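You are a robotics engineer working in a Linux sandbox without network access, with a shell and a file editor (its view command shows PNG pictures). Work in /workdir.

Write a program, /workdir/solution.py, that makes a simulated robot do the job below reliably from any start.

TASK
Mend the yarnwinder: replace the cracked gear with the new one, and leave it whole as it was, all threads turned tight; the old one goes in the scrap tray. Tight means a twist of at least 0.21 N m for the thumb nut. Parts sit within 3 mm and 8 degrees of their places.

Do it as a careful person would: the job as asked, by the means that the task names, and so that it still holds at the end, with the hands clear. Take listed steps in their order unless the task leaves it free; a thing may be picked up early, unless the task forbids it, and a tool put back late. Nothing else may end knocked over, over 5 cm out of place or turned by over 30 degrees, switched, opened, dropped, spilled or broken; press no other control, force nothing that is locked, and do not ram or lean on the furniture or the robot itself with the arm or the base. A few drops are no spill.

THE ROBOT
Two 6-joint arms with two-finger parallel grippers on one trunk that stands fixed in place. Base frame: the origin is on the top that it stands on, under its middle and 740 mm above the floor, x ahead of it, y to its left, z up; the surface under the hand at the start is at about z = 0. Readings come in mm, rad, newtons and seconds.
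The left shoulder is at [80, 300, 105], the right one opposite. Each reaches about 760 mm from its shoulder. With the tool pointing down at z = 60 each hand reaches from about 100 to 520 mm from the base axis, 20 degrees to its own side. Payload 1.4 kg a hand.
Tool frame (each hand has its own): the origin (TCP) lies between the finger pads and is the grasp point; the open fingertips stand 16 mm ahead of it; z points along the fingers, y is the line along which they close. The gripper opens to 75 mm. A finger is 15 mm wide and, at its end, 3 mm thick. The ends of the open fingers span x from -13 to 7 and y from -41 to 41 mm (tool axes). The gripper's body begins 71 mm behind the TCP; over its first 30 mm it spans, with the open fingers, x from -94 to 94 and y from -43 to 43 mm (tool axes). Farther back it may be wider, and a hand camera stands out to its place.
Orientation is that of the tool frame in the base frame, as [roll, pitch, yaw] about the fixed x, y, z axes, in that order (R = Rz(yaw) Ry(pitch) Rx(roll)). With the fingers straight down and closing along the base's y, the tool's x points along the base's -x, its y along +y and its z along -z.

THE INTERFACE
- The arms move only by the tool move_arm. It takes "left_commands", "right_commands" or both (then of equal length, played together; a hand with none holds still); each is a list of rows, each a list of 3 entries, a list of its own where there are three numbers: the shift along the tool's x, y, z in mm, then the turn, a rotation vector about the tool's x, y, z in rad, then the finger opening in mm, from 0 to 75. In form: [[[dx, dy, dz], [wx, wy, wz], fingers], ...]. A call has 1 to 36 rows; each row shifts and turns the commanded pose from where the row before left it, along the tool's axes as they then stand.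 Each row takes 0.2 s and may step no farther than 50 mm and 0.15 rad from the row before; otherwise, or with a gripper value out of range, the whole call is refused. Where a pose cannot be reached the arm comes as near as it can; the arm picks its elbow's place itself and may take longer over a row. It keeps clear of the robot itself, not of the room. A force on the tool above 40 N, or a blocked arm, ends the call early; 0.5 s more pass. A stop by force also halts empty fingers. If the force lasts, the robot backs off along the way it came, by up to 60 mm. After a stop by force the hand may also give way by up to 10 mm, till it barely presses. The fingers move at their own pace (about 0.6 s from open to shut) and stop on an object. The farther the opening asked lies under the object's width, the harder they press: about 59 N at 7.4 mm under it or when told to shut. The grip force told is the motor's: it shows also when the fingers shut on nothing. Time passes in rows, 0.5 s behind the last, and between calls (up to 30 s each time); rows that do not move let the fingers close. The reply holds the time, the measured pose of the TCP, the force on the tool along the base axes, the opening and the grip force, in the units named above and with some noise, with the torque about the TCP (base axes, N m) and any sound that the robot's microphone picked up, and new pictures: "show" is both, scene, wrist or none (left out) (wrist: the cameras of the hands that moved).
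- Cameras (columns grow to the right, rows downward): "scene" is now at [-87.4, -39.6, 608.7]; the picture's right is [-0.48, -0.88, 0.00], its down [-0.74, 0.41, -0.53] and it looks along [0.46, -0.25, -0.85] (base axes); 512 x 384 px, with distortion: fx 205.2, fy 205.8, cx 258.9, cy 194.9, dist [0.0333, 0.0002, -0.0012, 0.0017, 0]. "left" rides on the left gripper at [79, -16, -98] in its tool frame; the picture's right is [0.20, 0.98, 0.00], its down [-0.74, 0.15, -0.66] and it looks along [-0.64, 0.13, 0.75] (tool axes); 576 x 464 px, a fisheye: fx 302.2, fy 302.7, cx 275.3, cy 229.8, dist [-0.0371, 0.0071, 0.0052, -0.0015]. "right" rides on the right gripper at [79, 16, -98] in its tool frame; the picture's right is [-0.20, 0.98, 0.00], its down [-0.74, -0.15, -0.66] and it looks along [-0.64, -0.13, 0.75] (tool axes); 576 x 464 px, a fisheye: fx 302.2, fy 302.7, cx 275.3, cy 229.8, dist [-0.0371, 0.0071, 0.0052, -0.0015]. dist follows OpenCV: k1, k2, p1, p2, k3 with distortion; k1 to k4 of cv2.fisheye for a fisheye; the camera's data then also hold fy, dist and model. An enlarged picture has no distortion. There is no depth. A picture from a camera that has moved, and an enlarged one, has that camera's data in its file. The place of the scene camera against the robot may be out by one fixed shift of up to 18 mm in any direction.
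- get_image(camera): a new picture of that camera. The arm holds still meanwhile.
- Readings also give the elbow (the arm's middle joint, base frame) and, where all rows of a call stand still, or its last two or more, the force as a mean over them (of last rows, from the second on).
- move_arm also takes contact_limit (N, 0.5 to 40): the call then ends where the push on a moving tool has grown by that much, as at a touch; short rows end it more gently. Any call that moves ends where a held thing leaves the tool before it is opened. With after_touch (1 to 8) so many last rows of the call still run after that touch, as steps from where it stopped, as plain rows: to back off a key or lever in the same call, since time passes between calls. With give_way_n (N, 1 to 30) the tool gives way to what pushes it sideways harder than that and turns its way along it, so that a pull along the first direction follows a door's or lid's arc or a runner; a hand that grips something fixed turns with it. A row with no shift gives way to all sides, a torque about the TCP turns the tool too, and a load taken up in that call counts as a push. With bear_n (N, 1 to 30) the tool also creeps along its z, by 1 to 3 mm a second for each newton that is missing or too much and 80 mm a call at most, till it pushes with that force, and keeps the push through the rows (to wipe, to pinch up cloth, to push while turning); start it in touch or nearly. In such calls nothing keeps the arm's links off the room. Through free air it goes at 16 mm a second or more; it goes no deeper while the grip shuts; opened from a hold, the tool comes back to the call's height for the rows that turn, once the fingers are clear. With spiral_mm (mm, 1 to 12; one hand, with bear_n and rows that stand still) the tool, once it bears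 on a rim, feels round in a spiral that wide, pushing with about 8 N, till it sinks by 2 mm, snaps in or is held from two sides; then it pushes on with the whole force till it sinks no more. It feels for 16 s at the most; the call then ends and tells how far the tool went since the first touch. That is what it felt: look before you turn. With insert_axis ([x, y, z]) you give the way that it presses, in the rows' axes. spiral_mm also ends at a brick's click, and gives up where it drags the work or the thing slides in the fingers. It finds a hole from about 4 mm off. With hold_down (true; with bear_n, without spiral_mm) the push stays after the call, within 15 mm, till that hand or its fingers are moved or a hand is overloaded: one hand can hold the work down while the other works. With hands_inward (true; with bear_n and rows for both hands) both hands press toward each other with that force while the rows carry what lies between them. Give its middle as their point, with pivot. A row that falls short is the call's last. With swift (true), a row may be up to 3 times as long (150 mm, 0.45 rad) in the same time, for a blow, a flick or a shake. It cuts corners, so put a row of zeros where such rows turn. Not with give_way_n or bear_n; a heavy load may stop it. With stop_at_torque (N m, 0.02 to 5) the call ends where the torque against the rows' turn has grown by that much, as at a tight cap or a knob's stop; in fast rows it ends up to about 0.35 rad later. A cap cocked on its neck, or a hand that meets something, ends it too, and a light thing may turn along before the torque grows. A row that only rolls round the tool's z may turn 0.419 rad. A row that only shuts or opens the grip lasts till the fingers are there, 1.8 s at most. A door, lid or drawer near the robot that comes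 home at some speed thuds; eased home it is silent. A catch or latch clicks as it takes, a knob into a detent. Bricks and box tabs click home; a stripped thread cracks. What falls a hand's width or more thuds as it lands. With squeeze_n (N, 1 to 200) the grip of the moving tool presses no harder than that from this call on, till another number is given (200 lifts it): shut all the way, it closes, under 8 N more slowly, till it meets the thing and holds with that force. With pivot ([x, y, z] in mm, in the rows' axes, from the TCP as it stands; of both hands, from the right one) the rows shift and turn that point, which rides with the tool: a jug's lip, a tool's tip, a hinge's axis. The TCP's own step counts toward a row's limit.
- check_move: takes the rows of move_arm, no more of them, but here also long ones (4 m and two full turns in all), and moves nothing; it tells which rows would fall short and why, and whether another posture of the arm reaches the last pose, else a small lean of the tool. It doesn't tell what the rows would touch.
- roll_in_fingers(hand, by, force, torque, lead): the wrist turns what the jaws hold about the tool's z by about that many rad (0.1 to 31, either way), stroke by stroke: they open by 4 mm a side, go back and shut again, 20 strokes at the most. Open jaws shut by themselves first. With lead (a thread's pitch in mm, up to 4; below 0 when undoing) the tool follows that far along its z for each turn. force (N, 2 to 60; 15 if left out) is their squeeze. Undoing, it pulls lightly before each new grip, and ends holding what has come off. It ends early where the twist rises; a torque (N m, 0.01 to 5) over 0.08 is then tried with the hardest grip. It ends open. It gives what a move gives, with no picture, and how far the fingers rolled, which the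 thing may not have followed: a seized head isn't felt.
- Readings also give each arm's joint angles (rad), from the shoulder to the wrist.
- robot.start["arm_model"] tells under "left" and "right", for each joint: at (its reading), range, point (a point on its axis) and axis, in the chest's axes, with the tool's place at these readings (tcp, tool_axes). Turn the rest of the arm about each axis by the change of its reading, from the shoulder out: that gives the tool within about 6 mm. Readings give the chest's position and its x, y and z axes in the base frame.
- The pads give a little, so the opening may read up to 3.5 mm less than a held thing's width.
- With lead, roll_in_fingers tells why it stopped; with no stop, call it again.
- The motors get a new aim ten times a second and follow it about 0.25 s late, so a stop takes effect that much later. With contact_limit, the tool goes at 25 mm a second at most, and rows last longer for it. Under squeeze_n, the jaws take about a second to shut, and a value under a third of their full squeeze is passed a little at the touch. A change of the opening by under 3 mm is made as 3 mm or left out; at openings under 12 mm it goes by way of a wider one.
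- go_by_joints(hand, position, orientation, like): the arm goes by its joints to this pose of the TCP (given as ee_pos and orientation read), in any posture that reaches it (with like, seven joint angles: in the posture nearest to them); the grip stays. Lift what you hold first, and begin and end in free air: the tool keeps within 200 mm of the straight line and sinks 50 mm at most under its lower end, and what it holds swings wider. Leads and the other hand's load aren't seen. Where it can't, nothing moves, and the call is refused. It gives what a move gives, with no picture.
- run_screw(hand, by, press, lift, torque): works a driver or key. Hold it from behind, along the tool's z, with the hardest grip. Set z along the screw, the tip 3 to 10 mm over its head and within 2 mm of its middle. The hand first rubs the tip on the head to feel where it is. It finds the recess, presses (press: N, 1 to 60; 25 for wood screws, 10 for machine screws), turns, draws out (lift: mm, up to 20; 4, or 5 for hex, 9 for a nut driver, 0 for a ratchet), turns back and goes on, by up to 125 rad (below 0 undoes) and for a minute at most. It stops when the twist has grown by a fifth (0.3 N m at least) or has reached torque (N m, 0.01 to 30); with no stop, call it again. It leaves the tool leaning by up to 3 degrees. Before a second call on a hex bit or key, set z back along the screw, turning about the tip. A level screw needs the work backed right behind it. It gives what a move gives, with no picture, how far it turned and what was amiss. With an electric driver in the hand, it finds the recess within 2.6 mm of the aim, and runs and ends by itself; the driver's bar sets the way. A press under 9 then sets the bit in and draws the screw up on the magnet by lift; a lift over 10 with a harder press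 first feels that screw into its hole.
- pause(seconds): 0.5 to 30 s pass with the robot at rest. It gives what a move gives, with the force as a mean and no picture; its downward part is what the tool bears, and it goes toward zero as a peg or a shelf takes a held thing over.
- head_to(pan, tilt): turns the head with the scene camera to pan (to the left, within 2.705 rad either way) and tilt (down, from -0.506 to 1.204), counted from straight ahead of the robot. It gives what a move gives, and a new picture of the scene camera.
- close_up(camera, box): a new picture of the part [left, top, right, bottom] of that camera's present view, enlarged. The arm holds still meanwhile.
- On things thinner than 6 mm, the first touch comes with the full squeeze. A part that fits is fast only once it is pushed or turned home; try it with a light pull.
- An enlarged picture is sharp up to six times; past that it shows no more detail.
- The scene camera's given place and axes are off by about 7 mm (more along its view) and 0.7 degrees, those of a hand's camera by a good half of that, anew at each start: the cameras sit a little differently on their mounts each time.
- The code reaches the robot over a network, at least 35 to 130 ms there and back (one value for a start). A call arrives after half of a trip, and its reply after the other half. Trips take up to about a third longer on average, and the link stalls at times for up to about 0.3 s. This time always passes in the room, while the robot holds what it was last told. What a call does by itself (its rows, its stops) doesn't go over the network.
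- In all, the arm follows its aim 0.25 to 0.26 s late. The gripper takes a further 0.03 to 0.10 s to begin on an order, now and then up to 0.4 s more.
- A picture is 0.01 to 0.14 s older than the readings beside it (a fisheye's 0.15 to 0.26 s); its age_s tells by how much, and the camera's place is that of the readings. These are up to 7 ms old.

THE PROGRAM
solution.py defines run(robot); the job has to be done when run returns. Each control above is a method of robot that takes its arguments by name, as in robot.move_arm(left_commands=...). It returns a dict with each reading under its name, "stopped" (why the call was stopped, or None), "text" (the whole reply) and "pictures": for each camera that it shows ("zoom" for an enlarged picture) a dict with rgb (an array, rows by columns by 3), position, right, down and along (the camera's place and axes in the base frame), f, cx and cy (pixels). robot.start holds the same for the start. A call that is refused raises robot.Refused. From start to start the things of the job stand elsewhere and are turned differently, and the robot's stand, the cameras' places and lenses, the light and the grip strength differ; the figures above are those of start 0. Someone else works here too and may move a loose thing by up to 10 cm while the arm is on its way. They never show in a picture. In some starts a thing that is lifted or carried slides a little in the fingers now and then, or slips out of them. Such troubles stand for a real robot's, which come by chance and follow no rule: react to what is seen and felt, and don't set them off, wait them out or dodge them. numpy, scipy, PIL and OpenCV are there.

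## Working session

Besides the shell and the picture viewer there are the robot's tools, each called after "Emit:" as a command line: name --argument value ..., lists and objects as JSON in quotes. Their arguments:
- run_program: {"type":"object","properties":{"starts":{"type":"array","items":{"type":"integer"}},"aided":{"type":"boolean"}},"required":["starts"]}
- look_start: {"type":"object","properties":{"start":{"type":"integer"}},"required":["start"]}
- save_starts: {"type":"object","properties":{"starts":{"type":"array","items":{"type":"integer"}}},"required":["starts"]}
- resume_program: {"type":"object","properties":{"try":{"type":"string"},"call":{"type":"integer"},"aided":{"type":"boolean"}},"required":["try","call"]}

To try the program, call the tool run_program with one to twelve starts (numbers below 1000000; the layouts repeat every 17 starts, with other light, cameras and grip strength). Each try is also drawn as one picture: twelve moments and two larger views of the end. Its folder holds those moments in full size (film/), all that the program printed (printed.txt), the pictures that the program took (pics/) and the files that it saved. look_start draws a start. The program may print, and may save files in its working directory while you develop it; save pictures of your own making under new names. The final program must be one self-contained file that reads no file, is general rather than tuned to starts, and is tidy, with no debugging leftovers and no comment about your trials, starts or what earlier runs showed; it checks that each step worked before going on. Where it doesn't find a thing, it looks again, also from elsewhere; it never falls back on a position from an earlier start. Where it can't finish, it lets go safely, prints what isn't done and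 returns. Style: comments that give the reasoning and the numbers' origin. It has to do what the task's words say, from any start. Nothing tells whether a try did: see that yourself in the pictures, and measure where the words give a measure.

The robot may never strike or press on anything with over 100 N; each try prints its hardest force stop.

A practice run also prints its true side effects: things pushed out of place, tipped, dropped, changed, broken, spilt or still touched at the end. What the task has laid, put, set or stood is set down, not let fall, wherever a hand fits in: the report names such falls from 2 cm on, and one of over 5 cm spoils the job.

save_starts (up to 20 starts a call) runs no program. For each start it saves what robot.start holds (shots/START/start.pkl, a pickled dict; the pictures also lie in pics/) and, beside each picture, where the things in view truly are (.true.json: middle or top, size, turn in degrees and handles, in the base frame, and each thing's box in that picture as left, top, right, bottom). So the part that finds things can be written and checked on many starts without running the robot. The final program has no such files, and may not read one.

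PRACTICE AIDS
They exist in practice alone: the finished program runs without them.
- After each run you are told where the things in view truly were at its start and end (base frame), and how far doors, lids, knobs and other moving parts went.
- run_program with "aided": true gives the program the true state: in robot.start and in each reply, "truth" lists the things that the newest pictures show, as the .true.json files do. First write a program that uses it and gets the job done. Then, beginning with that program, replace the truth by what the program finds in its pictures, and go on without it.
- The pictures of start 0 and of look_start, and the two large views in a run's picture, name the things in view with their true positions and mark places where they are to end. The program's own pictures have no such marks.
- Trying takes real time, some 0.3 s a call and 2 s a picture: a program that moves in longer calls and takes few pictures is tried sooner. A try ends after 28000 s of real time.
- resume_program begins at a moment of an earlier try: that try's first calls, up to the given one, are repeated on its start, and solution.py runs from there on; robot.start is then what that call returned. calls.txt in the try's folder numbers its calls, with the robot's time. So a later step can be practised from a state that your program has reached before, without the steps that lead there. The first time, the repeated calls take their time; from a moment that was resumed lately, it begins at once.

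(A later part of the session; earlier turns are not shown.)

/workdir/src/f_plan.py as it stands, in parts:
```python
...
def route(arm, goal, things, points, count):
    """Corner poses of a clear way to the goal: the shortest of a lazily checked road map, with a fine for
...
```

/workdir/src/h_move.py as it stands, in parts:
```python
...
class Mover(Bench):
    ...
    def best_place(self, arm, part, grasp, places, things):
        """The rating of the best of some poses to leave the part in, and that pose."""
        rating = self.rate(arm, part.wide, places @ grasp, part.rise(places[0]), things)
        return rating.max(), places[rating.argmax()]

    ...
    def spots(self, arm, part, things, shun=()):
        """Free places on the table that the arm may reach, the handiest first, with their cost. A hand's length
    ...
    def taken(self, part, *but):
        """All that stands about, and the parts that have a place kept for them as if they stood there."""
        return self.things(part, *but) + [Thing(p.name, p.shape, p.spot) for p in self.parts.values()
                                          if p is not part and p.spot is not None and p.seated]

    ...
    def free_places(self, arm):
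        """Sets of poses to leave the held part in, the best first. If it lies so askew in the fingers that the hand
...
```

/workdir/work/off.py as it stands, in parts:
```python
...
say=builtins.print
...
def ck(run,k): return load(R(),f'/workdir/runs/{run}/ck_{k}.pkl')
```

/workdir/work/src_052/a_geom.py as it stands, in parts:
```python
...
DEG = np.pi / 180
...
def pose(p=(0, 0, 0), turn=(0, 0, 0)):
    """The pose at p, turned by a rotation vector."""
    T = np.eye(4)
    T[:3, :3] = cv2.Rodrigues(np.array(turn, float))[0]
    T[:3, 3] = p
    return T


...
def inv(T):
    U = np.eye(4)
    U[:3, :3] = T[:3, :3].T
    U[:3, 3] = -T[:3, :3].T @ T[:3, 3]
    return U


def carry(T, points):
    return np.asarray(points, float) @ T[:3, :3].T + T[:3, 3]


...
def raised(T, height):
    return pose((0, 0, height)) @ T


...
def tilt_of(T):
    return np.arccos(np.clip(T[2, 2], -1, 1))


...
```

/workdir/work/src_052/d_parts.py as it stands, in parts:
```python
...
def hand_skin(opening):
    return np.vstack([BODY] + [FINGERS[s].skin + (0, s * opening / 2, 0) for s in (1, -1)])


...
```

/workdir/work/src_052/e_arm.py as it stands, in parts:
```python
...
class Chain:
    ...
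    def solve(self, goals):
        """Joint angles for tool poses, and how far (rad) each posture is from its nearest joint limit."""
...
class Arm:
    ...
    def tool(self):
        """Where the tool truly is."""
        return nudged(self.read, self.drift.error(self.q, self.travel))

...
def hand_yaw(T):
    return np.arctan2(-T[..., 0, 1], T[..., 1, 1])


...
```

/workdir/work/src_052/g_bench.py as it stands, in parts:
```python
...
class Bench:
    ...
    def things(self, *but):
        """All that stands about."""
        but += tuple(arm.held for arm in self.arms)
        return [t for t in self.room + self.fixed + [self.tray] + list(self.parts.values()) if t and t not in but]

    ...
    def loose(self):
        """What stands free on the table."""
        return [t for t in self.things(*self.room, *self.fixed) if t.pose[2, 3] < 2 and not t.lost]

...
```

Emit:
run_program --starts '[208,214,200,233,228,232,231,224,225,226,229,235]' --aided true

```text
start 208: the program ran to its end; ended at 1329 s after 775 calls; force stops 0; side effects: none; picture: runs/056_start208/film.png
truly, at the start (base frame, mm): new gear middle [317.0, 194.0, 32.0], turned -115.0 degrees; double gear middle [320.0, -30.0, 38.0], turned -90.0 degrees; bridge bar middle [320.0, -30.0, 62.0], turned -90.0 degrees; crank middle [303.0, 22.0, 91.0], turned -90.0 degrees; yarn cone middle [320.0, -75.0, 112.0], turned -90.0 degrees; thumb nut middle [320.0, 95.0, 74.0], turned -90.0 degrees; thumb nut middle [320.0, -155.0, 74.0], turned -90.0 degrees; axle cap middle [320.0, 22.0, 93.0], turned -90.0 degrees; cracked gear middle [320.0, 22.0, 52.0], turned -90.0 degrees; scrap top [360.0, -400.0, 4.0], turned -90.0 degrees; scrap tray middle [360.0, -400.0, 14.0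], turned -90.0 degrees; leaflet middle [535.0, -52.0, 133.0], turned -81.0 degrees
truly, at the end (base frame, mm): new gear middle [320.0, 22.0, 52.0], turned -146.0 degrees; double gear middle [320.0, -30.0, 38.0], turned 150.0 degrees; cone pinion middle [320.0, -75.0, 52.0], turned -137.0 degrees; bridge bar middle [320.0, -30.0, 61.0], turned -90.0 degrees; crank middle [303.0, 22.0, 91.0], turned -88.0 degrees; yarn cone middle [320.0, -76.0, 112.0], turned -77.0 degrees; thumb nut middle [320.0, 95.0, 74.0], turned -60.0 degrees; thumb nut middle [320.0, -155.0, 74.0], turned -57.0 degrees; axle cap middle [320.0, 22.0, 93.0], turned -29.0 degrees; cracked gear middle [363.0, -401.0, 36.0], turned -151.0 degrees; scrap top [360.0, -400.0, 4.0], turned -90.0 degrees; scrap tray middle [360.0, -400.0, 14.0], turned -90.0 degrees
#249 Setback: the scrap tray is not where it was.
#773 The yarnwinder is mended.

start 214: the program ran to its end; ended at 518 s after 277 calls; force stops 0; side effects: none; picture: runs/056_start214/film.png
truly, at the start (base frame, mm): new gear middle [91.0, -135.0, 32.0], turned -50.0 degrees; double gear middle [220.0, -130.0, 38.0], turned -90.0 degrees; bridge bar middle [220.0, -130.0, 62.0], turned -90.0 degrees; crank middle [203.0, -78.0, 91.0], turned -90.0 degrees; yarn cone middle [220.0, -175.0, 112.0], turned -90.0 degrees; thumb nut middle [220.0, -5.0, 74.0], turned -90.0 degrees; thumb nut middle [220.0, -255.0, 74.0], turned -90.0 degrees; axle cap middle [220.0, -78.0, 93.0], turned -90.0 degrees; cracked gear middle [220.0, -78.0, 52.0], turned -90.0 degrees; scrap top [260.0, -500.0, 4.0], turned -90.0 degrees; leaflet middle [411.0, -104.0, 133.0], turned -88.0 degrees; scrap tray middle [260.0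, -500.0, 14.0], turned -90.0 degrees
truly, at the end (base frame, mm): new gear middle [91.0, -135.0, 32.0], turned -50.0 degrees; double gear middle [220.0, -130.0, 38.0], turned -90.0 degrees; cone pinion middle [220.0, -176.0, 52.0], turned -90.0 degrees; bridge bar middle [221.0, -130.0, 62.0], turned -90.0 degrees; crank middle [56.0, 91.0, 22.0], turned -90.0 degrees; yarn cone middle [228.0, -350.0, 43.0], turned -91.0 degrees; thumb nut middle [267.0, 105.0, 8.0], turned -106.0 degrees; thumb nut middle [131.0, -222.0, 8.0], turned -166.0 degrees; axle cap middle [220.0, 68.0, 8.0], turned -120.0 degrees; cracked gear middle [220.0, -78.0, 52.0], turned -90.0 degrees; scrap top [260.0, -500.0, 4.0], turned -90.0 degrees; scrap tray middle [260.0, -500.0, 14.0], turned -90.0 degrees; leaflet middle [411.0, -104.0, 133.0], turned -88.0 degrees
#238 Setback: there is no place to set the right nut down.
#241 Setback: there is no place to set the right nut down.
#244 Setback: there is no place to set the right nut down.
#247 Setback: there is no place to set the right nut down.
#250 Setback: there is no place to set the right nut down.
#253 Setback: there is no place to set the right nut down.
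#256 Setback: there is no place to set the right nut down.
#259 Setback: there is no place to set the right nut down.
#262 Setback: there is no place to set the right nut down.
#265 Setback: there is no place to set the right nut down.
#268 Setback: there is no place to set the right nut down.
#271 Setback: there is no place to set the right nut down.
#271 Giving up (a step has failed 12 times). Not done: take off the right nut; take off the bridge bar; take off the double gear; scrap the cracked gear; put on the new gear; put on the double gear; put on the bridge bar; put on the right nut; put on the left nut; tighten the right nut again; tighten the left nut again; put on the crank; put on the axle cap; put on the yarn cone; turn the crank to where it pointed.

start 200: the program ran to its end; ended at 1203 s after 680 calls; force stops 0; side effects: none; picture: runs/056_start200/film.png
truly, at the start (base frame, mm): new gear middle [126.0, 46.0, 32.0], turned -71.0 degrees; double gear middle [270.0, -130.0, 38.0], turned -90.0 degrees; bridge bar middle [270.0, -130.0, 62.0], turned -90.0 degrees; crank middle [253.0, -78.0, 91.0], turned -90.0 degrees; yarn cone middle [270.0, -175.0, 112.0], turned -90.0 degrees; thumb nut middle [270.0, -5.0, 74.0], turned -90.0 degrees; thumb nut middle [270.0, -255.0, 74.0], turned -90.0 degrees; axle cap middle [270.0, -78.0, 93.0], turned -90.0 degrees; cracked gear middle [270.0, -78.0, 52.0], turned -90.0 degrees; scrap top [310.0, -500.0, 4.0], turned -90.0 degrees; leaflet middle [456.0, -144.0, 133.0], turned -98.0 degrees; scrap tray middle [310.0, -500.0, 14.0], turned -90.0 degrees
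truly, at the end (base frame, mm): new gear middle [270.0, -78.0, 52.0], turned -95.0 degrees; double gear middle [270.0, -130.0, 38.0], turned 145.0 degrees; bridge bar middle [269.0, -129.0, 61.0], turned -90.0 degrees; crank middle [252.0, -77.0, 91.0], turned -92.0 degrees; yarn cone middle [270.0, -176.0, 112.0], turned -87.0 degrees; thumb nut middle [270.0, -5.0, 74.0], turned -110.0 degrees; thumb nut middle [270.0, -255.0, 74.0], turned -87.0 degrees; axle cap middle [270.0, -78.0, 93.0], turned -121.0 degrees; cracked gear middle [312.0, -506.0, 36.0], turned -179.0 degrees; scrap top [310.0, -500.0, 4.0], turned -90.0 degrees; scrap tray middle [310.0, -500.0, 14.0], turned -90.0 degrees; leaflet middle [456.0, -144.0, 133.0], turned -98.0 degrees
#677 The yarnwinder is mended.

start 233: the program ran to its end; ended at 1225 s after 664 calls; force stops 0; side effects: none; picture: runs/056_start233/film.png
truly, at the start (base frame, mm): new gear middle [282.0, -3.0, 32.0], turned 10.0 degrees; double gear middle [320.0, -230.0, 38.0], turned -90.0 degrees; bridge bar middle [320.0, -230.0, 62.0], turned -90.0 degrees; crank middle [303.0, -178.0, 91.0], turned -90.0 degrees; yarn cone middle [320.0, -275.0, 112.0], turned -90.0 degrees; thumb nut middle [320.0, -105.0, 74.0], turned -90.0 degrees; thumb nut middle [320.0, -355.0, 74.0], turned -90.0 degrees; axle cap middle [320.0, -178.0, 93.0], turned -90.0 degrees; cracked gear middle [320.0, -178.0, 52.0], turned -90.0 degrees; scrap top [360.0, -600.0, 4.0], turned -90.0 degrees; leaflet middle [565.0, -285.0, 133.0], turned -91.0 degrees; scrap tray middle [360.0, -600.0, 14.0], turned -90.0 degrees
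truly, at the end (base frame, mm): new gear middle [320.0, -178.0, 52.0], turned -34.0 degrees; double gear middle [320.0, -230.0, 38.0], turned 67.0 degrees; cone pinion middle [320.0, -275.0, 52.0], turned -155.0 degrees; bridge bar middle [319.0, -231.0, 61.0], turned -90.0 degrees; crank middle [303.0, -177.0, 91.0], turned -93.0 degrees; yarn cone middle [320.0, -276.0, 112.0], turned -93.0 degrees; thumb nut middle [320.0, -105.0, 74.0], turned -67.0 degrees; thumb nut middle [320.0, -355.0, 74.0], turned -67.0 degrees; axle cap middle [320.0, -178.0, 93.0], turned -60.0 degrees; cracked gear middle [361.0, -599.0, 36.0], turned -153.0 degrees; scrap top [360.0, -600.0, 4.0], turned -90.0 degrees; scrap tray middle [360.0, -600.0, 14.0], turned -90.0 degrees; leaflet middle [565.0, -285.0, 133.0], turned -91.0 degrees
#662 The yarnwinder is mended.

start 228: the program ran to its end; ended at 1533 s after 891 calls; force stops 0; side effects: none; picture: runs/056_start228/film.png
truly, at the start (base frame, mm): new gear middle [165.0, 120.0, 32.0], turned -33.0 degrees; double gear middle [220.0, -130.0, 38.0], turned -90.0 degrees; bridge bar middle [220.0, -130.0, 62.0], turned -90.0 degrees; crank middle [203.0, -78.0, 91.0], turned -90.0 degrees; yarn cone middle [220.0, -175.0, 112.0], turned -90.0 degrees; thumb nut middle [220.0, -5.0, 74.0], turned -90.0 degrees; thumb nut middle [220.0, -255.0, 74.0], turned -90.0 degrees; axle cap middle [220.0, -78.0, 93.0], turned -90.0 degrees; cracked gear middle [220.0, -78.0, 52.0], turned -90.0 degrees; scrap top [260.0, -500.0, 4.0], turned -90.0 degrees; scrap tray middle [260.0, -500.0, 14.0], turned -90.0 degrees; leaflet middle [451.0, -28.0, 133.0], turned -101.0 degrees
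truly, at the end (base frame, mm): new gear middle [220.0, -78.0, 52.0], turned -35.0 degrees; double gear middle [220.0, -130.0, 38.0], turned -70.0 degrees; cone pinion middle [220.0, -175.0, 52.0], turned -28.0 degrees; bridge bar middle [220.0, -129.0, 61.0], turned -90.0 degrees; crank middle [202.0, -77.0, 91.0], turned -92.0 degrees; yarn cone middle [219.0, -175.0, 112.0], turned -87.0 degrees; thumb nut middle [220.0, -5.0, 74.0], turned 24.0 degrees; thumb nut middle [220.0, -255.0, 74.0], turned -99.0 degrees; axle cap middle [220.0, -78.0, 93.0], turned -120.0 degrees; cracked gear middle [264.0, -504.0, 36.0], turned -180.0 degrees; scrap top [260.0, -500.0, 4.0], turned -90.0 degrees; scrap tray middle [260.0, -500.0, 14.0], turned -90.0 degrees
#267 Setback: the bridge bar slipped out of the fingers.
#390 Setback: the double gear is not where it was.
#888 The yarnwinder is mended.

start 232: the program ran to its end; ended at 1400 s after 811 calls; force stops 0; side effects: none; picture: runs/056_start232/film.png
truly, at the start (base frame, mm): new gear middle [238.0, 146.0, 32.0], turned -118.0 degrees; double gear middle [220.0, -80.0, 38.0], turned -90.0 degrees; bridge bar middle [220.0, -80.0, 62.0], turned -90.0 degrees; crank middle [203.0, -28.0, 91.0], turned -90.0 degrees; yarn cone middle [220.0, -125.0, 112.0], turned -90.0 degrees; thumb nut middle [220.0, 45.0, 74.0], turned -90.0 degrees; thumb nut middle [220.0, -205.0, 74.0], turned -90.0 degrees; axle cap middle [220.0, -28.0, 93.0], turned -90.0 degrees; cracked gear middle [220.0, -28.0, 52.0], turned -90.0 degrees; scrap top [260.0, -450.0, 4.0], turned -90.0 degrees; scrap tray middle [260.0, -450.0, 14.0], turned -90.0 degrees; leaflet middle [495.0, -39.0, 133.0], turned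 -102.0 degrees
truly, at the end (base frame, mm): new gear middle [220.0, -28.0, 52.0], turned -90.0 degrees; double gear middle [220.0, -79.0, 38.0], turned -90.0 degrees; cone pinion middle [220.0, -125.0, 52.0], turned -91.0 degrees; bridge bar middle [220.0, -79.0, 61.0], turned -90.0 degrees; crank middle [202.0, -28.0, 91.0], turned -90.0 degrees; yarn cone middle [220.0, -125.0, 112.0], turned -91.0 degrees; thumb nut middle [220.0, 45.0, 74.0], turned -67.0 degrees; thumb nut middle [220.0, -205.0, 74.0], turned -179.0 degrees; axle cap middle [220.0, -28.0, 93.0], turned -89.0 degrees; cracked gear middle [265.0, -453.0, 36.0], turned 179.0 degrees; scrap top [260.0, -450.0, 4.0], turned -90.0 degrees; scrap tray middle [260.0, -450.0, 14.0], turned -90.0 degrees
#669 moved
#718 moved
#809 The yarnwinder is mended.

start 231: the program ran to its end; ended at 1414 s after 815 calls; force stops 0; side effects: none; picture: runs/056_start231/film.png
truly, at the start (base frame, mm): new gear middle [91.0, -135.0, 32.0], turned -50.0 degrees; double gear middle [220.0, -130.0, 38.0], turned -90.0 degrees; bridge bar middle [220.0, -130.0, 62.0], turned -90.0 degrees; crank middle [203.0, -78.0, 91.0], turned -90.0 degrees; yarn cone middle [220.0, -175.0, 112.0], turned -90.0 degrees; thumb nut middle [220.0, -5.0, 74.0], turned -90.0 degrees; thumb nut middle [220.0, -255.0, 74.0], turned -90.0 degrees; axle cap middle [220.0, -78.0, 93.0], turned -90.0 degrees; cracked gear middle [220.0, -78.0, 52.0], turned -90.0 degrees; scrap top [260.0, -500.0, 4.0], turned -90.0 degrees; leaflet middle [411.0, -104.0, 133.0], turned -88.0 degrees; scrap tray middle [260.0, -500.0, 14.0], turned -90.0 degrees
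truly, at the end (base frame, mm): new gear middle [220.0, -78.0, 52.0], turned -35.0 degrees; double gear middle [220.0, -130.0, 38.0], turned -73.0 degrees; cone pinion middle [220.0, -175.0, 52.0], turned -95.0 degrees; bridge bar middle [220.0, -129.0, 61.0], turned -90.0 degrees; crank middle [203.0, -78.0, 91.0], turned -92.0 degrees; yarn cone middle [220.0, -175.0, 112.0], turned -92.0 degrees; thumb nut middle [220.0, -5.0, 74.0], turned -66.0 degrees; thumb nut middle [220.0, -255.0, 74.0], turned -156.0 degrees; axle cap middle [220.0, -78.0, 93.0], turned -151.0 degrees; cracked gear middle [263.0, -503.0, 36.0], turned 180.0 degrees; scrap top [260.0, -500.0, 4.0], turned -90.0 degrees; scrap tray middle [260.0, -500.0, 14.0], turned -90.0 degrees; leaflet middle [411.0, -104.0, 133.0], turned -88.0 degrees
#812 The yarnwinder is mended.

start 224: the program ran to its end; ended at 1305 s after 731 calls; force stops 0; side effects: none; picture: runs/056_start224/film.png
truly, at the start (base frame, mm): new gear middle [360.0, 94.0, 32.0], turned -80.0 degrees; double gear middle [320.0, -179.0, 38.0], turned -83.0 degrees; bridge bar middle [320.0, -180.0, 62.0], turned -90.0 degrees; crank middle [303.0, -128.0, 91.0], turned -91.0 degrees; yarn cone middle [320.0, -225.0, 112.0], turned -110.0 degrees; thumb nut middle [320.0, -55.0, 74.0], turned -90.0 degrees; thumb nut middle [320.0, -305.0, 74.0], turned -90.0 degrees; axle cap middle [320.0, -128.0, 93.0], turned -90.0 degrees; cracked gear middle [320.0, -128.0, 52.0], turned -91.0 degrees; scrap top [360.0, -550.0, 4.0], turned -90.0 degrees; scrap tray middle [360.0, -550.0, 14.0], turned -90.0 degrees; leaflet middle [599.0, -55.0, 133.0], turned -99.0 degrees
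truly, at the end (base frame, mm): new gear middle [320.0, -128.0, 52.0], turned -94.0 degrees; double gear middle [320.0, -180.0, 38.0], turned -110.0 degrees; bridge bar middle [319.0, -180.0, 61.0], turned -90.0 degrees; crank middle [303.0, -127.0, 91.0], turned -93.0 degrees; yarn cone middle [320.0, -225.0, 112.0], turned -83.0 degrees; thumb nut middle [320.0, -55.0, 74.0], turned -92.0 degrees; thumb nut middle [320.0, -305.0, 74.0], turned -70.0 degrees; axle cap middle [320.0, -128.0, 93.0], turned -91.0 degrees; cracked gear middle [374.0, -558.0, 36.0], turned -150.0 degrees; scrap top [360.0, -550.0, 4.0], turned -90.0 degrees; scrap tray middle [360.0, -550.0, 14.0], turned -90.0 degrees
#729 The yarnwinder is mended.

start 225: the program ran to its end; ended at 1396 s after 818 calls; force stops 0; side effects: none; picture: runs/056_start225/film.png
truly, at the start (base frame, mm): new gear middle [317.0, 194.0, 32.0], turned -115.0 degrees; double gear middle [320.0, -30.0, 38.0], turned -90.0 degrees; bridge bar middle [320.0, -30.0, 62.0], turned -90.0 degrees; crank middle [303.0, 22.0, 91.0], turned -90.0 degrees; yarn cone middle [320.0, -75.0, 112.0], turned -90.0 degrees; thumb nut middle [320.0, 95.0, 74.0], turned -90.0 degrees; thumb nut middle [320.0, -155.0, 74.0], turned -90.0 degrees; axle cap middle [320.0, 22.0, 93.0], turned -90.0 degrees; cracked gear middle [320.0, 22.0, 52.0], turned -90.0 degrees; scrap top [360.0, -400.0, 4.0], turned -90.0 degrees; scrap tray middle [360.0, -400.0, 14.0], turned -90.0 degrees; leaflet middle [535.0, -52.0, 133.0], turned -81.0 degrees
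truly, at the end (base frame, mm): new gear middle [320.0, 22.0, 52.0], turned -148.0 degrees; double gear middle [320.0, -29.0, 38.0], turned -17.0 degrees; cone pinion middle [320.0, -75.0, 52.0], turned -96.0 degrees; bridge bar middle [319.0, -29.0, 61.0], turned -90.0 degrees; crank middle [303.0, 22.0, 91.0], turned -88.0 degrees; yarn cone middle [320.0, -75.0, 112.0], turned -93.0 degrees; thumb nut middle [320.0, 95.0, 74.0], turned -140.0 degrees; thumb nut middle [320.0, -155.0, 74.0], turned -69.0 degrees; axle cap middle [320.0, 22.0, 93.0], turned -61.0 degrees; cracked gear middle [364.0, -403.0, 36.0], turned -153.0 degrees; scrap top [360.0, -400.0, 4.0], turned -90.0 degrees; scrap tray middle [360.0, -400.0, 14.0], turned -90.0 degrees
#274 moved
#322 Setback: the double gear slipped out of the fingers.
#657 Setback: the right arm did not get there: out of reach.
#663 Setback: the right arm did not get there: out of reach.
#669 Setback: the right arm did not get there: out of reach.
#816 The yarnwinder is mended.

start 226: the program ran to its end; ended at 1325 s after 710 calls; force stops 0; side effects: none; picture: runs/056_start226/film.png
truly, at the start (base frame, mm): new gear middle [411.0, 258.0, 32.0], turned 11.0 degrees; double gear middle [320.0, 20.0, 38.0], turned -90.0 degrees; bridge bar middle [320.0, 20.0, 62.0], turned -90.0 degrees; crank middle [303.0, 72.0, 91.0], turned -90.0 degrees; yarn cone middle [320.0, -25.0, 112.0], turned -90.0 degrees; thumb nut middle [320.0, 145.0, 74.0], turned -90.0 degrees; thumb nut middle [320.0, -105.0, 74.0], turned -90.0 degrees; axle cap middle [320.0, 72.0, 93.0], turned -90.0 degrees; cracked gear middle [320.0, 72.0, 52.0], turned -90.0 degrees; scrap top [360.0, -350.0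, 4.0], turned -90.0 degrees; scrap tray middle [360.0, -350.0, 14.0], turned -90.0 degrees; leaflet middle [570.0, -36.0, 133.0], turned -100.0 degrees
truly, at the end (base frame, mm): new gear middle [320.0, 72.0, 52.0], turned -27.0 degrees; double gear middle [320.0, 20.0, 38.0], turned 9.0 degrees; cone pinion middle [320.0, -26.0, 52.0], turned -151.0 degrees; bridge bar middle [320.0, 20.0, 61.0], turned -90.0 degrees; crank middle [303.0, 71.0, 91.0], turned -88.0 degrees; yarn cone middle [320.0, -25.0, 112.0], turned -91.0 degrees; thumb nut middle [320.0, 145.0, 74.0], turned -59.0 degrees; thumb nut middle [320.0, -105.0, 74.0], turned -3.0 degrees; axle cap middle [320.0, 72.0, 93.0], turned 0.0 degrees; cracked gear middle [373.0, -351.0, 36.0], turned -150.0 degrees; scrap top [360.0, -350.0, 4.0], turned -90.0 degrees; scrap tray middle [360.0, -350.0, 14.0], turned -90.0 degrees
#708 The yarnwinder is mended.

start 229: the program ran to its end; ended at 1248 s after 747 calls; force stops 0; side effects: none; picture: runs/056_start229/film.png
truly, at the start (base frame, mm): new gear middle [325.0, 143.0, 32.0], turned -140.0 degrees; double gear middle [320.0, -130.0, 38.0], turned -90.0 degrees; bridge bar middle [320.0, -130.0, 62.0], turned -90.0 degrees; crank middle [303.0, -78.0, 91.0], turned -90.0 degrees; yarn cone middle [320.0, -175.0, 112.0], turned -90.0 degrees; thumb nut middle [320.0, -5.0, 74.0], turned -90.0 degrees; thumb nut middle [320.0, -255.0, 74.0], turned -90.0 degrees; axle cap middle [320.0, -78.0, 93.0], turned -90.0 degrees; cracked gear middle [320.0, -78.0, 52.0], turned -90.0 degrees; scrap top [360.0, -500.0, 4.0], turned -90.0 degrees; scrap tray middle [360.0, -500.0, 14.0], turned -90.0 degrees; leaflet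 middle [604.0, -22.0, 133.0], turned -99.0 degrees
truly, at the end (base frame, mm): new gear middle [320.0, -79.0, 52.0], turned -152.0 degrees; double gear middle [320.0, -130.0, 38.0], turned -118.0 degrees; bridge bar middle [320.0, -131.0, 61.0], turned -90.0 degrees; crank middle [303.0, -78.0, 91.0], turned -91.0 degrees; yarn cone middle [320.0, -176.0, 112.0], turned -31.0 degrees; thumb nut middle [320.0, -5.0, 74.0], turned -81.0 degrees; thumb nut middle [320.0, -255.0, 74.0], turned -68.0 degrees; axle cap middle [320.0, -78.0, 93.0], turned -119.0 degrees; cracked gear middle [368.0, -503.0, 36.0], turned -153.0 degrees; scrap top [360.0, -500.0, 4.0], turned -90.0 degrees; scrap tray middle [360.0, -500.0, 14.0], turned -90.0 degrees
#103 Setback: the crank slipped out of the fingers.
#158 Setback: the crank could not be stood up in one go.
#744 The yarnwinder is mended.

start 235: the program ran to its end; ended at 1239 s after 707 calls; force stops 0; side effects: none; picture: runs/056_start235/film.png
truly, at the start (base frame, mm): new gear middle [234.0, 170.0, 32.0], turned 84.0 degrees; double gear middle [270.0, -130.0, 38.0], turned -90.0 degrees; bridge bar middle [270.0, -130.0, 62.0], turned -90.0 degrees; crank middle [253.0, -78.0, 91.0], turned -90.0 degrees; yarn cone middle [270.0, -175.0, 112.0], turned -90.0 degrees; thumb nut middle [270.0, -5.0, 74.0], turned -90.0 degrees; thumb nut middle [270.0, -255.0, 74.0], turned -90.0 degrees; axle cap middle [270.0, -78.0, 93.0], turned -90.0 degrees; cracked gear middle [270.0, -78.0, 52.0], turned -90.0 degrees; scrap top [310.0, -500.0, 4.0], turned -90.0 degrees; leaflet middle [485.0, -81.0, 133.0], turned -86.0 degrees; scrap tray middle [310.0, -500.0, 14.0], turned -90.0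 degrees
truly, at the end (base frame, mm): new gear middle [270.0, -78.0, 52.0], turned 85.0 degrees; double gear middle [270.0, -130.0, 38.0], turned -106.0 degrees; cone pinion middle [270.0, -175.0, 52.0], turned -65.0 degrees; bridge bar middle [270.0, -129.0, 61.0], turned -90.0 degrees; crank middle [253.0, -77.0, 91.0], turned -93.0 degrees; yarn cone middle [270.0, -175.0, 112.0], turned -70.0 degrees; thumb nut middle [270.0, -5.0, 74.0], turned -74.0 degrees; thumb nut middle [270.0, -255.0, 74.0], turned -95.0 degrees; axle cap middle [270.0, -78.0, 93.0], turned -90.0 degrees; cracked gear middle [313.0, -504.0, 36.0], turned -177.0 degrees; scrap top [310.0, -500.0, 4.0], turned -90.0 degrees; scrap tray middle [310.0, -500.0, 14.0], turned -90.0 degrees
#704 The yarnwinder is mended.
```

```bash
cd /workdir; cp work/final_052.py solution.py; diff <(cat src/*.py) work/final_052.py | grep -c '^[<>]'; sed -n '/===== 5 take_off right nut/,/#244/p' runs/056_start214/log.txt | grep -v "fit[0-9]\|stroke " | cut -c1-170 | head -40; echo ...; tail -14 runs/056_start214/log.txt | cut -c1-170
```

```text
32
===== 5 take_off right nut
   strokes right 56 121
   travel     #155 t280 r [ 227.  -254.6  116.3] yaw 120 lean 12 r-c [-0.7  0.8  1.1  0.1 -0.4 -0.3] F [1. 1. 1.] Mz -0.05 w 40.3
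   straddle   #163 t291 r [ 223.2 -258.2   87.3] yaw 55 lean 12 r-c [-0.2 -0.6 -0.1 -0.1  0.1 -0.3] F [1. 1. 2.] Mz -0.04 w 40.3
      #238 right nut at [ 229.8 -251.3   97.1] est-true [-0.7  0.4  0.6] yaw -9.4/58 tilt 0.6/0
   lift       #238 t467 r [ 229.7 -251.6  108.1] yaw 121 lean 12 r-c [  1.3   5.6 -11.2   0.1  -0.6  -0.1] F [-1.  0. -3.] Mz -0.06 w 29.0
PRINT Setback: there is no place to set the right nut down.
   TROUBLE    #238 t467 r [ 229.7 -251.6  108.1] yaw 121 lean 12 r-c [  1.3   5.6 -11.2   0.1  -0.6  -0.1] F [-1.  0. -3.] Mz -0.06 w 29.0
== checkpoint t238 call 238 t 467.1
      #241 right nut at [ 229.7 -251.9  104.5] est-true [-0.8 -0.1  0. ] yaw -9.6/58 tilt 0.6/0
   lift       #241 t470 r [ 229.6 -252.2  115.5] yaw 121 lean 11 r-c [  1.5   5.1 -10.6   0.1  -0.7   0. ] F [-2.  0. -3.] Mz -0.04 w 29.0
PRINT Setback: there is no place to set the right nut down.
   TROUBLE    #241 t470 r [ 229.6 -252.2  115.5] yaw 121 lean 11 r-c [  1.5   5.1 -10.6   0.1  -0.7   0. ] F [-2.  0. -3.] Mz -0.04 w 29.0
== checkpoint t241 call 241 t 470.3
      #244 right nut at [ 229.2 -251.7  110.8] est-true [-1.2  0.   0.3] yaw -9.5/58 tilt 0.6/0
...
PRINT Setback: there is no place to set the right nut down.
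   TROUBLE    #268 t495 r [ 229.8 -248.1  146. ] yaw 121 lean 11 r-c [0. 0. 0. 0. 0. 0.] F [ 1. -0. -3.] Mz 0.03 w 28.7
== checkpoint t268 call 268 t 495.0
      [269 move_arm] right hand out of reach, approached as far as the arm can: row 3 (row 3: joint 4 at its end (1 is at the shoulder); short by 4.0 mm and 0.0 rad)
      fit98 BASE+BAR q0.87 len450 [ 0.3 -0.4 -0.1 -0.1 -0.  -0.1]
      fit99 NUT q0.97 len134 [ 0.   0.  -0.  -0.  -0.  -0.1]
      #271 right nut at [ 230.3 -246.2  136. ] est-true [-2.3  0.5 -0.5] yaw -9.5/58 tilt 1.9/1
   lift       #271 t498 r [ 230.2 -247.2  147.5] yaw 121 lean 11 r-c [0. 0. 0. 0. 0. 0.] F [ 0. -0. -1.] Mz 0.05 w 28.7
PRINT Setback: there is no place to set the right nut down.
PRINT Giving up (a step has failed 12 times). Not done: take off the right nut; take off the bridge bar; take off the double gear; scrap the cracked gear; put on the new 
   touch      #272 t504 r [ 228.  -246.4   96.8] yaw 121 lean 12 r-c [0. 0. 0. 0. 0. 0.] F [-2. -1.  1.] Mz 0.07 w 28.7
         above seat 18.6 est-true [-1.5  1.2 -1.1] yaw -9.4/58 tilt 1.4/0
   travel     #277 t518 r [ 202.4 -467.1  156.9] yaw -49 lean 10 r-c [ 0.8  0.   0.7 -0.1 -0.1  0.3] F [-1.  2. -3.] Mz 0.07 w 74.9
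== checkpoint end call 277 t 518.0
```

```bash
cd /workdir; grep -n "did not get there" -B9 -A2 runs/056_start225/log.txt | grep -v "fit[0-9]" | cut -c1-330 | head -40; echo =====; grep -n "scrap tray is not" -B8 -A14 runs/056_start208/log.txt | cut -c1-170
```

```text
608-   travel     #654 t1182 l [197.  467.  154.1] yaw 51 lean 10 r-c [-1.3 -0.  -0.4  0.1  0.1  0.3] F [-1. -2. -3.] Mz 0.04 w 40.1
609-   travel     #655 t1188 r [ 63.6 -94.5  64.2] yaw 33 lean 19 r-c [-0.8 -2.3 -1.2 -0.4  0.1  0.2] F [ 1. -3. -2.] Mz 0.06 w 75.0
612-      #656 crank at [ 69.6 -87.1   0.2] est-true [ 0.7 -0.9 -0.4] yaw 12.7/12 tilt 0.8/0
613-      [657 move_arm] right hand out of reach, approached as far as the arm can: row 2 (row 2: the arm would meet the robot's body; short by 8.0 mm and 0.0 rad)
614:PRINT Setback: the right arm did not get there: out of reach.
615-   TROUBLE    #657 t1190 r [ 63.9 -93.5  59.4] yaw 33 lean 20 r-c [0. 0. 0. 0. 0. 0.] F [0. 0. 2.] Mz -0.01 w 46.0
616-== checkpoint t657 call 657 t 1189.6
617-   travel     #661 t1197 r [ 70.2 -90.4  66.2] yaw 42 lean 10 r-c [ 0.6 -0.9 -0.2 -0.1 -0.2 -0.4] F [-1. -3. -1.] Mz -0.03 w 75.0
620-      #662 crank at [ 69.7 -86.9  -0.1] est-true [ 0.7 -0.6 -0.7] yaw 12.4/12 tilt 0.9/0
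621-      [663 move_arm] right hand out of reach, approached as far as the arm can: row 2 (row 2: the arm would meet the robot's body; short by 6.0 mm and 0.0 rad)
622:PRINT Setback: the right arm did not get there: out of reach.
623-   TROUBLE    #663 t1198 r [ 69.1 -89.8  60.5] yaw 42 lean 10 r-c [0. 0. 0. 0. 0. 0.] F [ 1. -1.  2.] Mz -0.02 w 46.0
624-== checkpoint t663 call 663 t 1198.5
625-   travel     #667 t1208 r [ 63.1 -93.3  67.2] yaw 23 lean 39 r-c [ 0.6 -1.2  0.3 -0.2 -0.1  0.3] F [ 1. -3. -1.] Mz 0.01 w 75.0
628-      #668 crank at [ 66.8 -86.7  -0.3] est-true [-2.3 -0.6 -1. ] yaw 13.0/12 tilt 0.5/0
629-      [669 move_arm] right hand out of reach, approached as far as the arm can: row 2 (row 2: the arm would meet the robot's body; short by 6.0 mm and 0.0 rad)
630:PRINT Setback: the right arm did not get there: out of reach.
631-   TROUBLE    #669 t1209 r [ 59.4 -91.8  59.6] yaw 23 lean 40 r-c [0. 0. 0. 0. 0. 0.] F [-2.  0.  1.] Mz -0.02 w 46.0
632-== checkpoint t669 call 669 t 1209.2
=====
249-      fit108 BASE q0.88 len243 [-0.3 -0.1  0.3  0.   0.2  0.2]
250-      fit109 OLD_GEAR q0.84 len234 [ 0.4  0.2  0.5  0.2 -0.1 -0.3]
251-      #247 cracked gear at [331.8  15.  105.3] est-true [ 0.2  0.1 -0.7] yaw -0.6/-1 tilt 1.3/1
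252-   lift       #247 t477 r [328.4  10.7 149.2] yaw 50 lean 21 r-c [ 1.3  1.7  0.8  1.  -0.6  0.4] F [-3. -4. -3.] Mz -0.03 w 23.0
253-   travel     #248 t484 r [ 364.2 -406.4   83.7] yaw -8 lean 19 r-c [ 0.9  1.4 -1.7  0.3  0.2  0.4] F [-3.  2. -2.] Mz 0.1 w 23.0
254-      fit110 BASE q0.00 len0 [0. 0. 0. 0. 0. 0.]
255-      fit111 TRAY q0.40 len94 [ 8.9 -2.3  0.4 -4.2  3.1 -2.8]
256-      #249 scrap tray NOT at [ 366.4 -410.4    0. ] est-true [-0.1 -0.5  0. ] yaw 0.7/0 tilt 0.0/0
257:PRINT Setback: the scrap tray is not where it was.
258-   TROUBLE    #249 t484 r [ 364.2 -406.4   83.7] yaw -8 lean 19 r-c [ 0.9  1.4 -1.7  0.3  0.2  0.4] F [-3.  2. -2.] Mz 0.1 w 23.0
259-   LOST scrap tray at [ 366. -410.    0.]
260-== checkpoint t249 call 249 t 484.3
261-      fit112 BASE q0.00 len0 [0. 0. 0. 0. 0. 0.]
262-      fit113 OLD_GEAR q0.85 len242 [-0.3 -0.1  0.3 -0.1  0.5  0. ]
263-      #252 cracked gear at [ 372.4 -407.    80.8] est-true [-1.  -3.6  0.8] yaw -58.4/-58 tilt 0.9/1
264-   lift       #252 t487 r [ 367.6 -407.1  125. ] yaw -8 lean 20 r-c [ 4.3  0.7 -2.4  0.2 -0.5  0.3] F [ 1.  0. -3.] Mz 0.03 w 23.0
265-   travel     #253 t491 r [ 223.1 -488.1   82.1] yaw -40 lean 20 r-c [ 1.2  0.4 -0.9  0.2  0.1 -0.2] F [ 3. -2.  1.] Mz -0.06 w 23.0
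266-      fit114 BASE q0.00 len0 [0. 0. 0. 0. 0. 0.]
267-      fit115 BASE q0.00 len0 [0. 0. 0. 0. 0. 0.]
268-      fit116 OLD_GEAR q0.86 len121 [ 0.1 -0.1  0.2  0.   0.1  0. ]
269-      #256 cracked gear at [ 226.6 -490.9   37.6] est-true [-4.2 -3.1  0.6] yaw -90.5/-90 tilt 0.7/1
270-   touch      #258 t496 r [ 220.5 -487.7   44.8] yaw -40 lean 21 r-c [0. 0. 0. 0. 0. 0.] F [ 3. -4.  0.] Mz 0.02 w 23.0
271-         above seat -19.6 est-true [-3.6 -2.9  0.4] yaw -90.2/-89 tilt 0.1/0
```

```bash
cd /workdir; cat > /tmp/t3.py <<'EOF'
exec(open('/workdir/work/off.py').read())
if len(sys.argv)>1: exec(open('/workdir/work/src_052/f_plan.py').read().split('def clearance')[1].join(['def clearance','']))
for k in ('t238','t250'):
    job=ck('056_start214',k);arm=job.arms[0];t=time.time()
    say(k,'tool',arm.tool[:3,3],'joint room',arm.chain.solve(arm.read)[1],'q',arm.q,'hold',arm.hold[:3,3],tilt_of(arm.tool@arm.hold)/DEG)
    say('things',[(t.name,t.pose[:2,3].round().tolist()) for t in job.loose()],'bar spot',job.parts['bridge bar'].spot[:2,3])
    say('spots',len(list(zip(range(40),job.spots(arm,arm.held,job.taken(arm.held))))))
    n=0
    for _,places in zip(range(4),job.free_places(arm)):
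        value,place=job.best_place(arm,arm.held,inv(arm.hold),places,job.things());goal=raised(place@inv(arm.hold),40);n+=1
        pts=np.vstack([hand_skin(arm.held.width),carry(arm.hold,arm.held.shape.skin)])
        say('  place',place[:3,3].round(),round(tilt_of(place)/DEG),'yaw',round(hand_yaw(goal)/DEG),round(value,1),[(lambda w:w and len(w))(route(arm,goal,job.things(),pts,c)) for c in (90,400)])
    say(n,'places',round(time.time()-t),'s')
EOF
OMP_NUM_THREADS=1 python3 /tmp/t3.py > /tmp/a0 2>&1 & OMP_NUM_THREADS=1 python3 /tmp/t3.py old > /tmp/a1 2>&1; wait; cat /tmp/a0; echo OLD; cat /tmp/a1; sed -n '/===== 5 take_off right nut/,/===== 6/p' runs/055_start214/log.txt | grep -v "fit[0-9]\|stroke " | cut -c1-170 | head -14
```

```text
t238 tool [ 229.74 -251.61  108.07] joint room [0.14] q [ 0.29 -0.41  2.19  1.39  1.34 -1.72] hold [ 1.96 -0.02 10.8 ] 0.6142840323104989
things [('scrap tray', [268.0, -503.0]), ('yarn cone', [233.0, -348.0]), ('axle cap', [226.0, 71.0]), ('crank', [79.0, 95.0]), ('left nut', [272.0, 107.0]), ('new gear', [98.0, -133.0])] bar spot [152.  72.]
spots 40
0 places 1 s
t250 tool [ 228.39 -252.04  137.  ] joint room [0.03] q [ 0.29 -0.4   2.07  1.51  1.34 -1.73] hold [ 1.68 -0.05 11.1 ] 0.7046276441185676
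things [('scrap tray', [268.0, -503.0]), ('yarn cone', [233.0, -348.0]), ('axle cap', [226.0, 71.0]), ('crank', [79.0, 95.0]), ('left nut', [272.0, 107.0]), ('new gear', [98.0, -133.0])] bar spot [152.  72.]
spots 40
0 places 1 s
OLD
t238 tool [ 229.74 -251.61  108.07] joint room [0.14] q [ 0.29 -0.41  2.19  1.39  1.34 -1.72] hold [ 1.96 -0.02 10.8 ] 0.6142840323104989
things [('scrap tray', [268.0, -503.0]), ('yarn cone', [233.0, -348.0]), ('axle cap', [226.0, 71.0]), ('crank', [79.0, 95.0]), ('left nut', [272.0, 107.0]), ('new gear', [98.0, -133.0])] bar spot [152.  72.]
spots 40
0 places 1 s
t250 tool [ 228.39 -252.04  137.  ] joint room [0.03] q [ 0.29 -0.4   2.07  1.51  1.34 -1.73] hold [ 1.68 -0.05 11.1 ] 0.7046276441185676
things [('scrap tray', [268.0, -503.0]), ('yarn cone', [233.0, -348.0]), ('axle cap', [226.0, 71.0]), ('crank', [79.0, 95.0]), ('left nut', [272.0, 107.0]), ('new gear', [98.0, -133.0])] bar spot [152.  72.]
spots 40
0 places 1 s
===== 5 take_off right nut
   strokes right 56 121
   travel     #216 t346 r [ 225.3 -256.3  115.5] yaw 120 lean 12 r-c [-1.4  0.2  0.8  0.1  0.1 -0.2] F [2. 1. 2.] Mz -0.04 w 40.3
   straddle   #224 t356 r [ 223.9 -256.5   87.8] yaw 55 lean 12 r-c [ 0.1  0.   0.1 -0.  -0.  -0.1] F [-0.  1.  2.] Mz 0.0 w 40.3
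      #299 right nut at [ 224.3 -252.8   96.6] est-true [-0.1 -0.1 -0.9] yaw -6.4/61 tilt 0.3/0
   lift       #299 t533 r [ 228.8 -260.7  119.7] yaw 121 lean 12 r-c [-1.2 -4.   1.9 -0.2 -0.6 -0.1] F [-1. -0. -3.] Mz 0.01 w 29.0
   travel     #301 t544 r [ 138.3 -497.2   67.5] yaw -82 lean 11 r-c [-0.3 -0.8  1.8  0.1 -0.1  0.3] F [0. 1. 1.] Mz 0.09 w 29.0
      #304 right nut at [ 139.3 -506.    43.7] est-true [-5.5 -1.4  0.2] yaw 150.7/-142 tilt 1.6/2
   touch      #306 t549 r [ 137.7 -495.8   24.6] yaw -83 lean 12 r-c [0. 0. 0. 0. 0. 0.] F [-0. -3.  2.] Mz 0.01 w 29.0
         above seat -65.8 est-true [-5.  -1.4  0.5] yaw 150.2/-142 tilt 0.3/2
      #309 right nut at [ 138.4 -506.     0.3] est-true [-5.3 -2.1 -0.2] yaw 150.4/-142 tilt 0.0/0
== checkpoint 05 call 309 t 552.6
===== 6 take_off bridge bar
```

```bash
cd /workdir; sed -n '/===== 5 take_off right nut/,/#238 t467/p' runs/056_start214/log.txt | grep -v "fit[0-9]" | cut -c1-170 | head -50; echo; sed -n '/===== 5 take_off right nut/,/#299 t/p' runs/055_start214/log.txt | grep "stroke " | cut -c1-150 | awk 'NR%6==1'
```

```text
===== 5 take_off right nut
   strokes right 56 121
   travel     #155 t280 r [ 227.  -254.6  116.3] yaw 120 lean 12 r-c [-0.7  0.8  1.1  0.1 -0.4 -0.3] F [1. 1. 1.] Mz -0.05 w 40.3
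   straddle   #163 t291 r [ 223.2 -258.2   87.3] yaw 55 lean 12 r-c [-0.2 -0.6 -0.1 -0.1  0.1 -0.3] F [1. 1. 2.] Mz -0.04 w 40.3
   stroke     #164 t293 r [ 229.2 -257.3   87. ] yaw 120 lean 12 r-c [ 0.4 -0.5 -0.8 -0.2  0.  -1.1] F [-2.  0.  1.] Mz -0.05 w 28.7
   stroke     #166 t298 r [ 228.5 -256.    87.1] yaw 120 lean 12 r-c [-0.2  0.7 -0.8  0.2  0.1 -1. ] F [-3.  2.  0.] Mz -0.08 w 28.7
   stroke     #168 t303 r [ 227.9 -255.3   87.3] yaw 120 lean 12 r-c [-0.9  1.5 -0.9  0.3  0.3 -0.8] F [-1.  1. -1.] Mz -0.06 w 28.4
   stroke     #170 t308 r [ 227.5 -254.7   87.6] yaw 120 lean 12 r-c [-1.3  2.2 -0.8  0.3  0.2 -1. ] F [-2. -0.  4.] Mz -0.07 w 28.1
   stroke     #172 t313 r [ 227.8 -255.7   87.2] yaw 120 lean 12 r-c [-0.9  1.2 -1.4  0.4 -0.1 -0.9] F [-1.  2.  0.] Mz -0.09 w 28.4
   stroke     #174 t318 r [ 227.7 -254.9   87.1] yaw 120 lean 12 r-c [-1.1  2.  -1.8  0.2 -0.  -0.9] F [-1. -1. -0.] Mz -0.11 w 28.4
   stroke     #176 t323 r [ 227.8 -255.    86.9] yaw 120 lean 12 r-c [-1.   1.9 -2.2  0.   0.1 -0.9] F [-3. -1.  0.] Mz -0.08 w 28.7
   stroke     #178 t328 r [ 227.9 -254.6   86.8] yaw 120 lean 12 r-c [-0.9  2.3 -2.5 -0.1  0.2 -1.1] F [-3. -2.  0.] Mz -0.04 w 28.7
   stroke     #180 t333 r [ 227.8 -255.2   86.5] yaw 120 lean 12 r-c [-1.   1.7 -3.   0.2  0.2 -1. ] F [-4. -0. -1.] Mz -0.04 w 28.7
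   stroke     #182 t337 r [ 227.5 -253.9   87.1] yaw 120 lean 12 r-c [-1.3  3.  -2.7  0.1  0.2 -1.1] F [-2. -1.  0.] Mz -0.05 w 28.7
   stroke     #184 t342 r [ 227.3 -254.7   87. ] yaw 120 lean 12 r-c [-1.5  2.2 -3.   0.2  0.3 -1. ] F [-4.  1.  4.] Mz -0.06 w 28.7
   stroke     #186 t347 r [ 227.5 -254.6   86.7] yaw 120 lean 12 r-c [-1.3  2.3 -3.5  0.2  0.1 -1.2] F [-1.  0.  2.] Mz -0.02 w 28.4
   stroke     #188 t352 r [ 227.4 -254.3   86.9] yaw 120 lean 12 r-c [-1.4  2.6 -3.5  0.1  0.  -1.2] F [-2.  1.  1.] Mz -0.06 w 28.1
   stroke     #190 t357 r [ 227.4 -254.5   87.1] yaw 120 lean 12 r-c [-1.4  2.4 -3.6  0.   0.  -1. ] F [-1.  0.  1.] Mz -0.08 w 28.4
   stroke     #192 t362 r [ 227.3 -253.8   86.3] yaw 120 lean 12 r-c [-1.5  3.1 -4.6 -0.2  0.1 -1. ] F [-4.  0.  1.] Mz -0.06 w 28.4
   stroke     #194 t367 r [ 227.3 -254.2   86.4] yaw 120 lean 12 r-c [-1.5  2.7 -4.7  0.1  0.2 -1. ] F [-1.  0.  1.] Mz -0.1 w 28.7
   stroke     #196 t372 r [ 227.5 -254.4   87.4] yaw 120 lean 12 r-c [-1.3  2.5 -4.   0.1  0.2 -0.8] F [-3.  0.  1.] Mz -0.06 w 28.7
   stroke     #198 t377 r [ 227.3 -254.5   86.3] yaw 120 lean 12 r-c [-1.5  2.4 -5.3  0.1  0.1 -0.9] F [-3.  1. -2.] Mz -0.05 w 29.0
   stroke     #200 t382 r [ 227.1 -253.7   86.5] yaw 120 lean 12 r-c [-1.7  3.2 -5.3  0.1  0.4 -1.1] F [-3.  1.  0.] Mz -0.06 w 28.7
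   stroke     #202 t386 r [ 226.5 -253.2   86.3] yaw 120 lean 12 r-c [-2.3  3.7 -5.7  0.3  0.3 -1.2] F [-0.  2. -1.] Mz -0.04 w 28.4
   stroke     #204 t391 r [ 226.5 -252.9   86.4] yaw 120 lean 12 r-c [-2.3  4.  -5.9  0.3  0.2 -1.1] F [-4.  0.  2.] Mz -0.06 w 28.1
   stroke     #206 t396 r [ 227.2 -253.8   86.1] yaw 120 lean 12 r-c [-1.6  3.1 -6.4 -0.2  0.1 -0.8] F [-3. -1.  0.] Mz -0.08 w 28.4
   stroke     #208 t401 r [ 226.4 -252.6   85.9] yaw 120 lean 12 r-c [-2.4  4.3 -6.8  0.1  0.4 -0.9] F [-2. -0. -0.] Mz -0.12 w 28.4
   stroke     #210 t406 r [ 226.8 -253.4   86.5] yaw 120 lean 12 r-c [-2.   3.5 -6.4  0.  -0.1 -1. ] F [-2. -1.  1.] Mz -0.14 w 28.7
   stroke     #212 t411 r [ 226.6 -252.7   85.4] yaw 120 lean 12 r-c [-2.2  4.2 -7.8 -0.1  0.4 -0.8] F [-4. -0.  0.] Mz -0.07 w 29.0
   stroke     #214 t416 r [ 226.8 -253.4   85.5] yaw 120 lean 12 r-c [-2.   3.5 -7.9 -0.   0.2 -0.9] F [-4. -0. -0.] Mz -0.04 w 29.0
   stroke     #216 t420 r [ 227.1 -253.6   85.1] yaw 120 lean 12 r-c [-1.7  3.3 -8.5 -0.2  0.1 -0.9] F [-4. -0. -4.] Mz -0.14 w 29.0
   stroke     #218 t426 r [ 226.6 -252.5   86.3] yaw 120 lean 12 r-c [-2.2  4.4 -7.5 -0.1  0.3 -0.8] F [-4. -1.  2.] Mz -0.06 w 28.7
   stroke     #220 t431 r [ 226.7 -252.8   85.4] yaw 120 lean 12 r-c [-2.1  4.1 -8.7 -0.2  0.2 -0.9] F [-4.  0.  1.] Mz -0.05 w 28.1
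   stroke     #222 t436 r [ 226.2 -251.8   86.1] yaw 120 lean 12 r-c [-2.6  5.1 -8.2  0.2  0.2 -1.2] F [-3.  0.  1.] Mz -0.09 w 28.1
   stroke     #224 t440 r [ 226.5 -252.1   85.7] yaw 120 lean 12 r-c [-2.4  4.8 -8.8 -0.2  0.3 -0.9] F [-3. -1.  1.] Mz -0.09 w 28.4
   stroke     #226 t445 r [ 226.3 -252.    86.6] yaw 120 lean 12 r-c [-2.6  4.9 -8.2 -0.2  0.6 -0.7] F [-2. -1. -0.] Mz -0.06 w 28.4
   stroke     #228 t450 r [ 226.6 -252.7   85.8] yaw 120 lean 12 r-c [-2.3  4.2 -9.2 -0.3  0.4 -0.8] F [-3. -0.  0.] Mz -0.04 w 28.4
   stroke     #230 t455 r [ 226.3 -252.5   86. ] yaw 120 lean 12 r-c [-2.5  4.4 -9.  -0.2  0.3 -0.7] F [-4. -1.  0.] Mz -0.04 w 28.7
   stroke     #234 t463 r [ 226.6 -252.1   85.7] yaw 120 lean 12 r-c [-2.2  4.8 -9.3 -0.2  0.  -0.7] F [1. 2. 1.] Mz -0.06 w 29.0
      #238 right nut at [ 229.8 -251.3   97.1] est-true [-0.7  0.4  0.6] yaw -9.4/58 tilt 0.6/0
   lift       #238 t467 r [ 229.7 -251.6  108.1] yaw 121 lean 12 r-c [  1.3   5.6 -11.2   0.1  -0.6  -0.1] F [-1.  0. -3.] Mz -0.06 w 29.0

   stroke     #225 t359 r [ 228.2 -256.5   87.2] yaw 120 lean 12 r-c [-0.6  0.3 -0.6  0.2  0.4 -0.9] F [-4.  2.  0.] Mz -0.05 w 28.7
   stroke     #237 t389 r [ 227.7 -255.9   89.2] yaw 120 lean 12 r-c [-1.1  0.9  0.2  0.2  0.3 -0.9] F [ 0.  1. -0.] Mz -0.07 w 28.7
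   stroke     #249 t418 r [ 228.2 -257.3   90.6] yaw 120 lean 12 r-c [-0.6 -0.5  0.2  0.3  0.2 -0.8] F [-4.  2. -5.] Mz -0.06 w 28.4
   stroke     #261 t447 r [ 228.9 -258.9   93. ] yaw 120 lean 12 r-c [ 0.1 -2.1  1.1 -0.3 -0.2 -0.9] F [-1. -2. -3.] Mz -0.09 w 28.7
   stroke     #273 t477 r [ 228.6 -259.2   95.8] yaw 120 lean 12 r-c [-0.2 -2.4  2.6  0.  -0.5 -0.9] F [-2.  1.  1.] Mz -0.09 w 29.0
   stroke     #285 t507 r [ 229.3 -260.1   97.6] yaw 120 lean 11 r-c [ 0.5 -3.3  3.  -0.3 -0.8 -0.8] F [-0. -0. -4.] Mz -0.09 w 28.1
```

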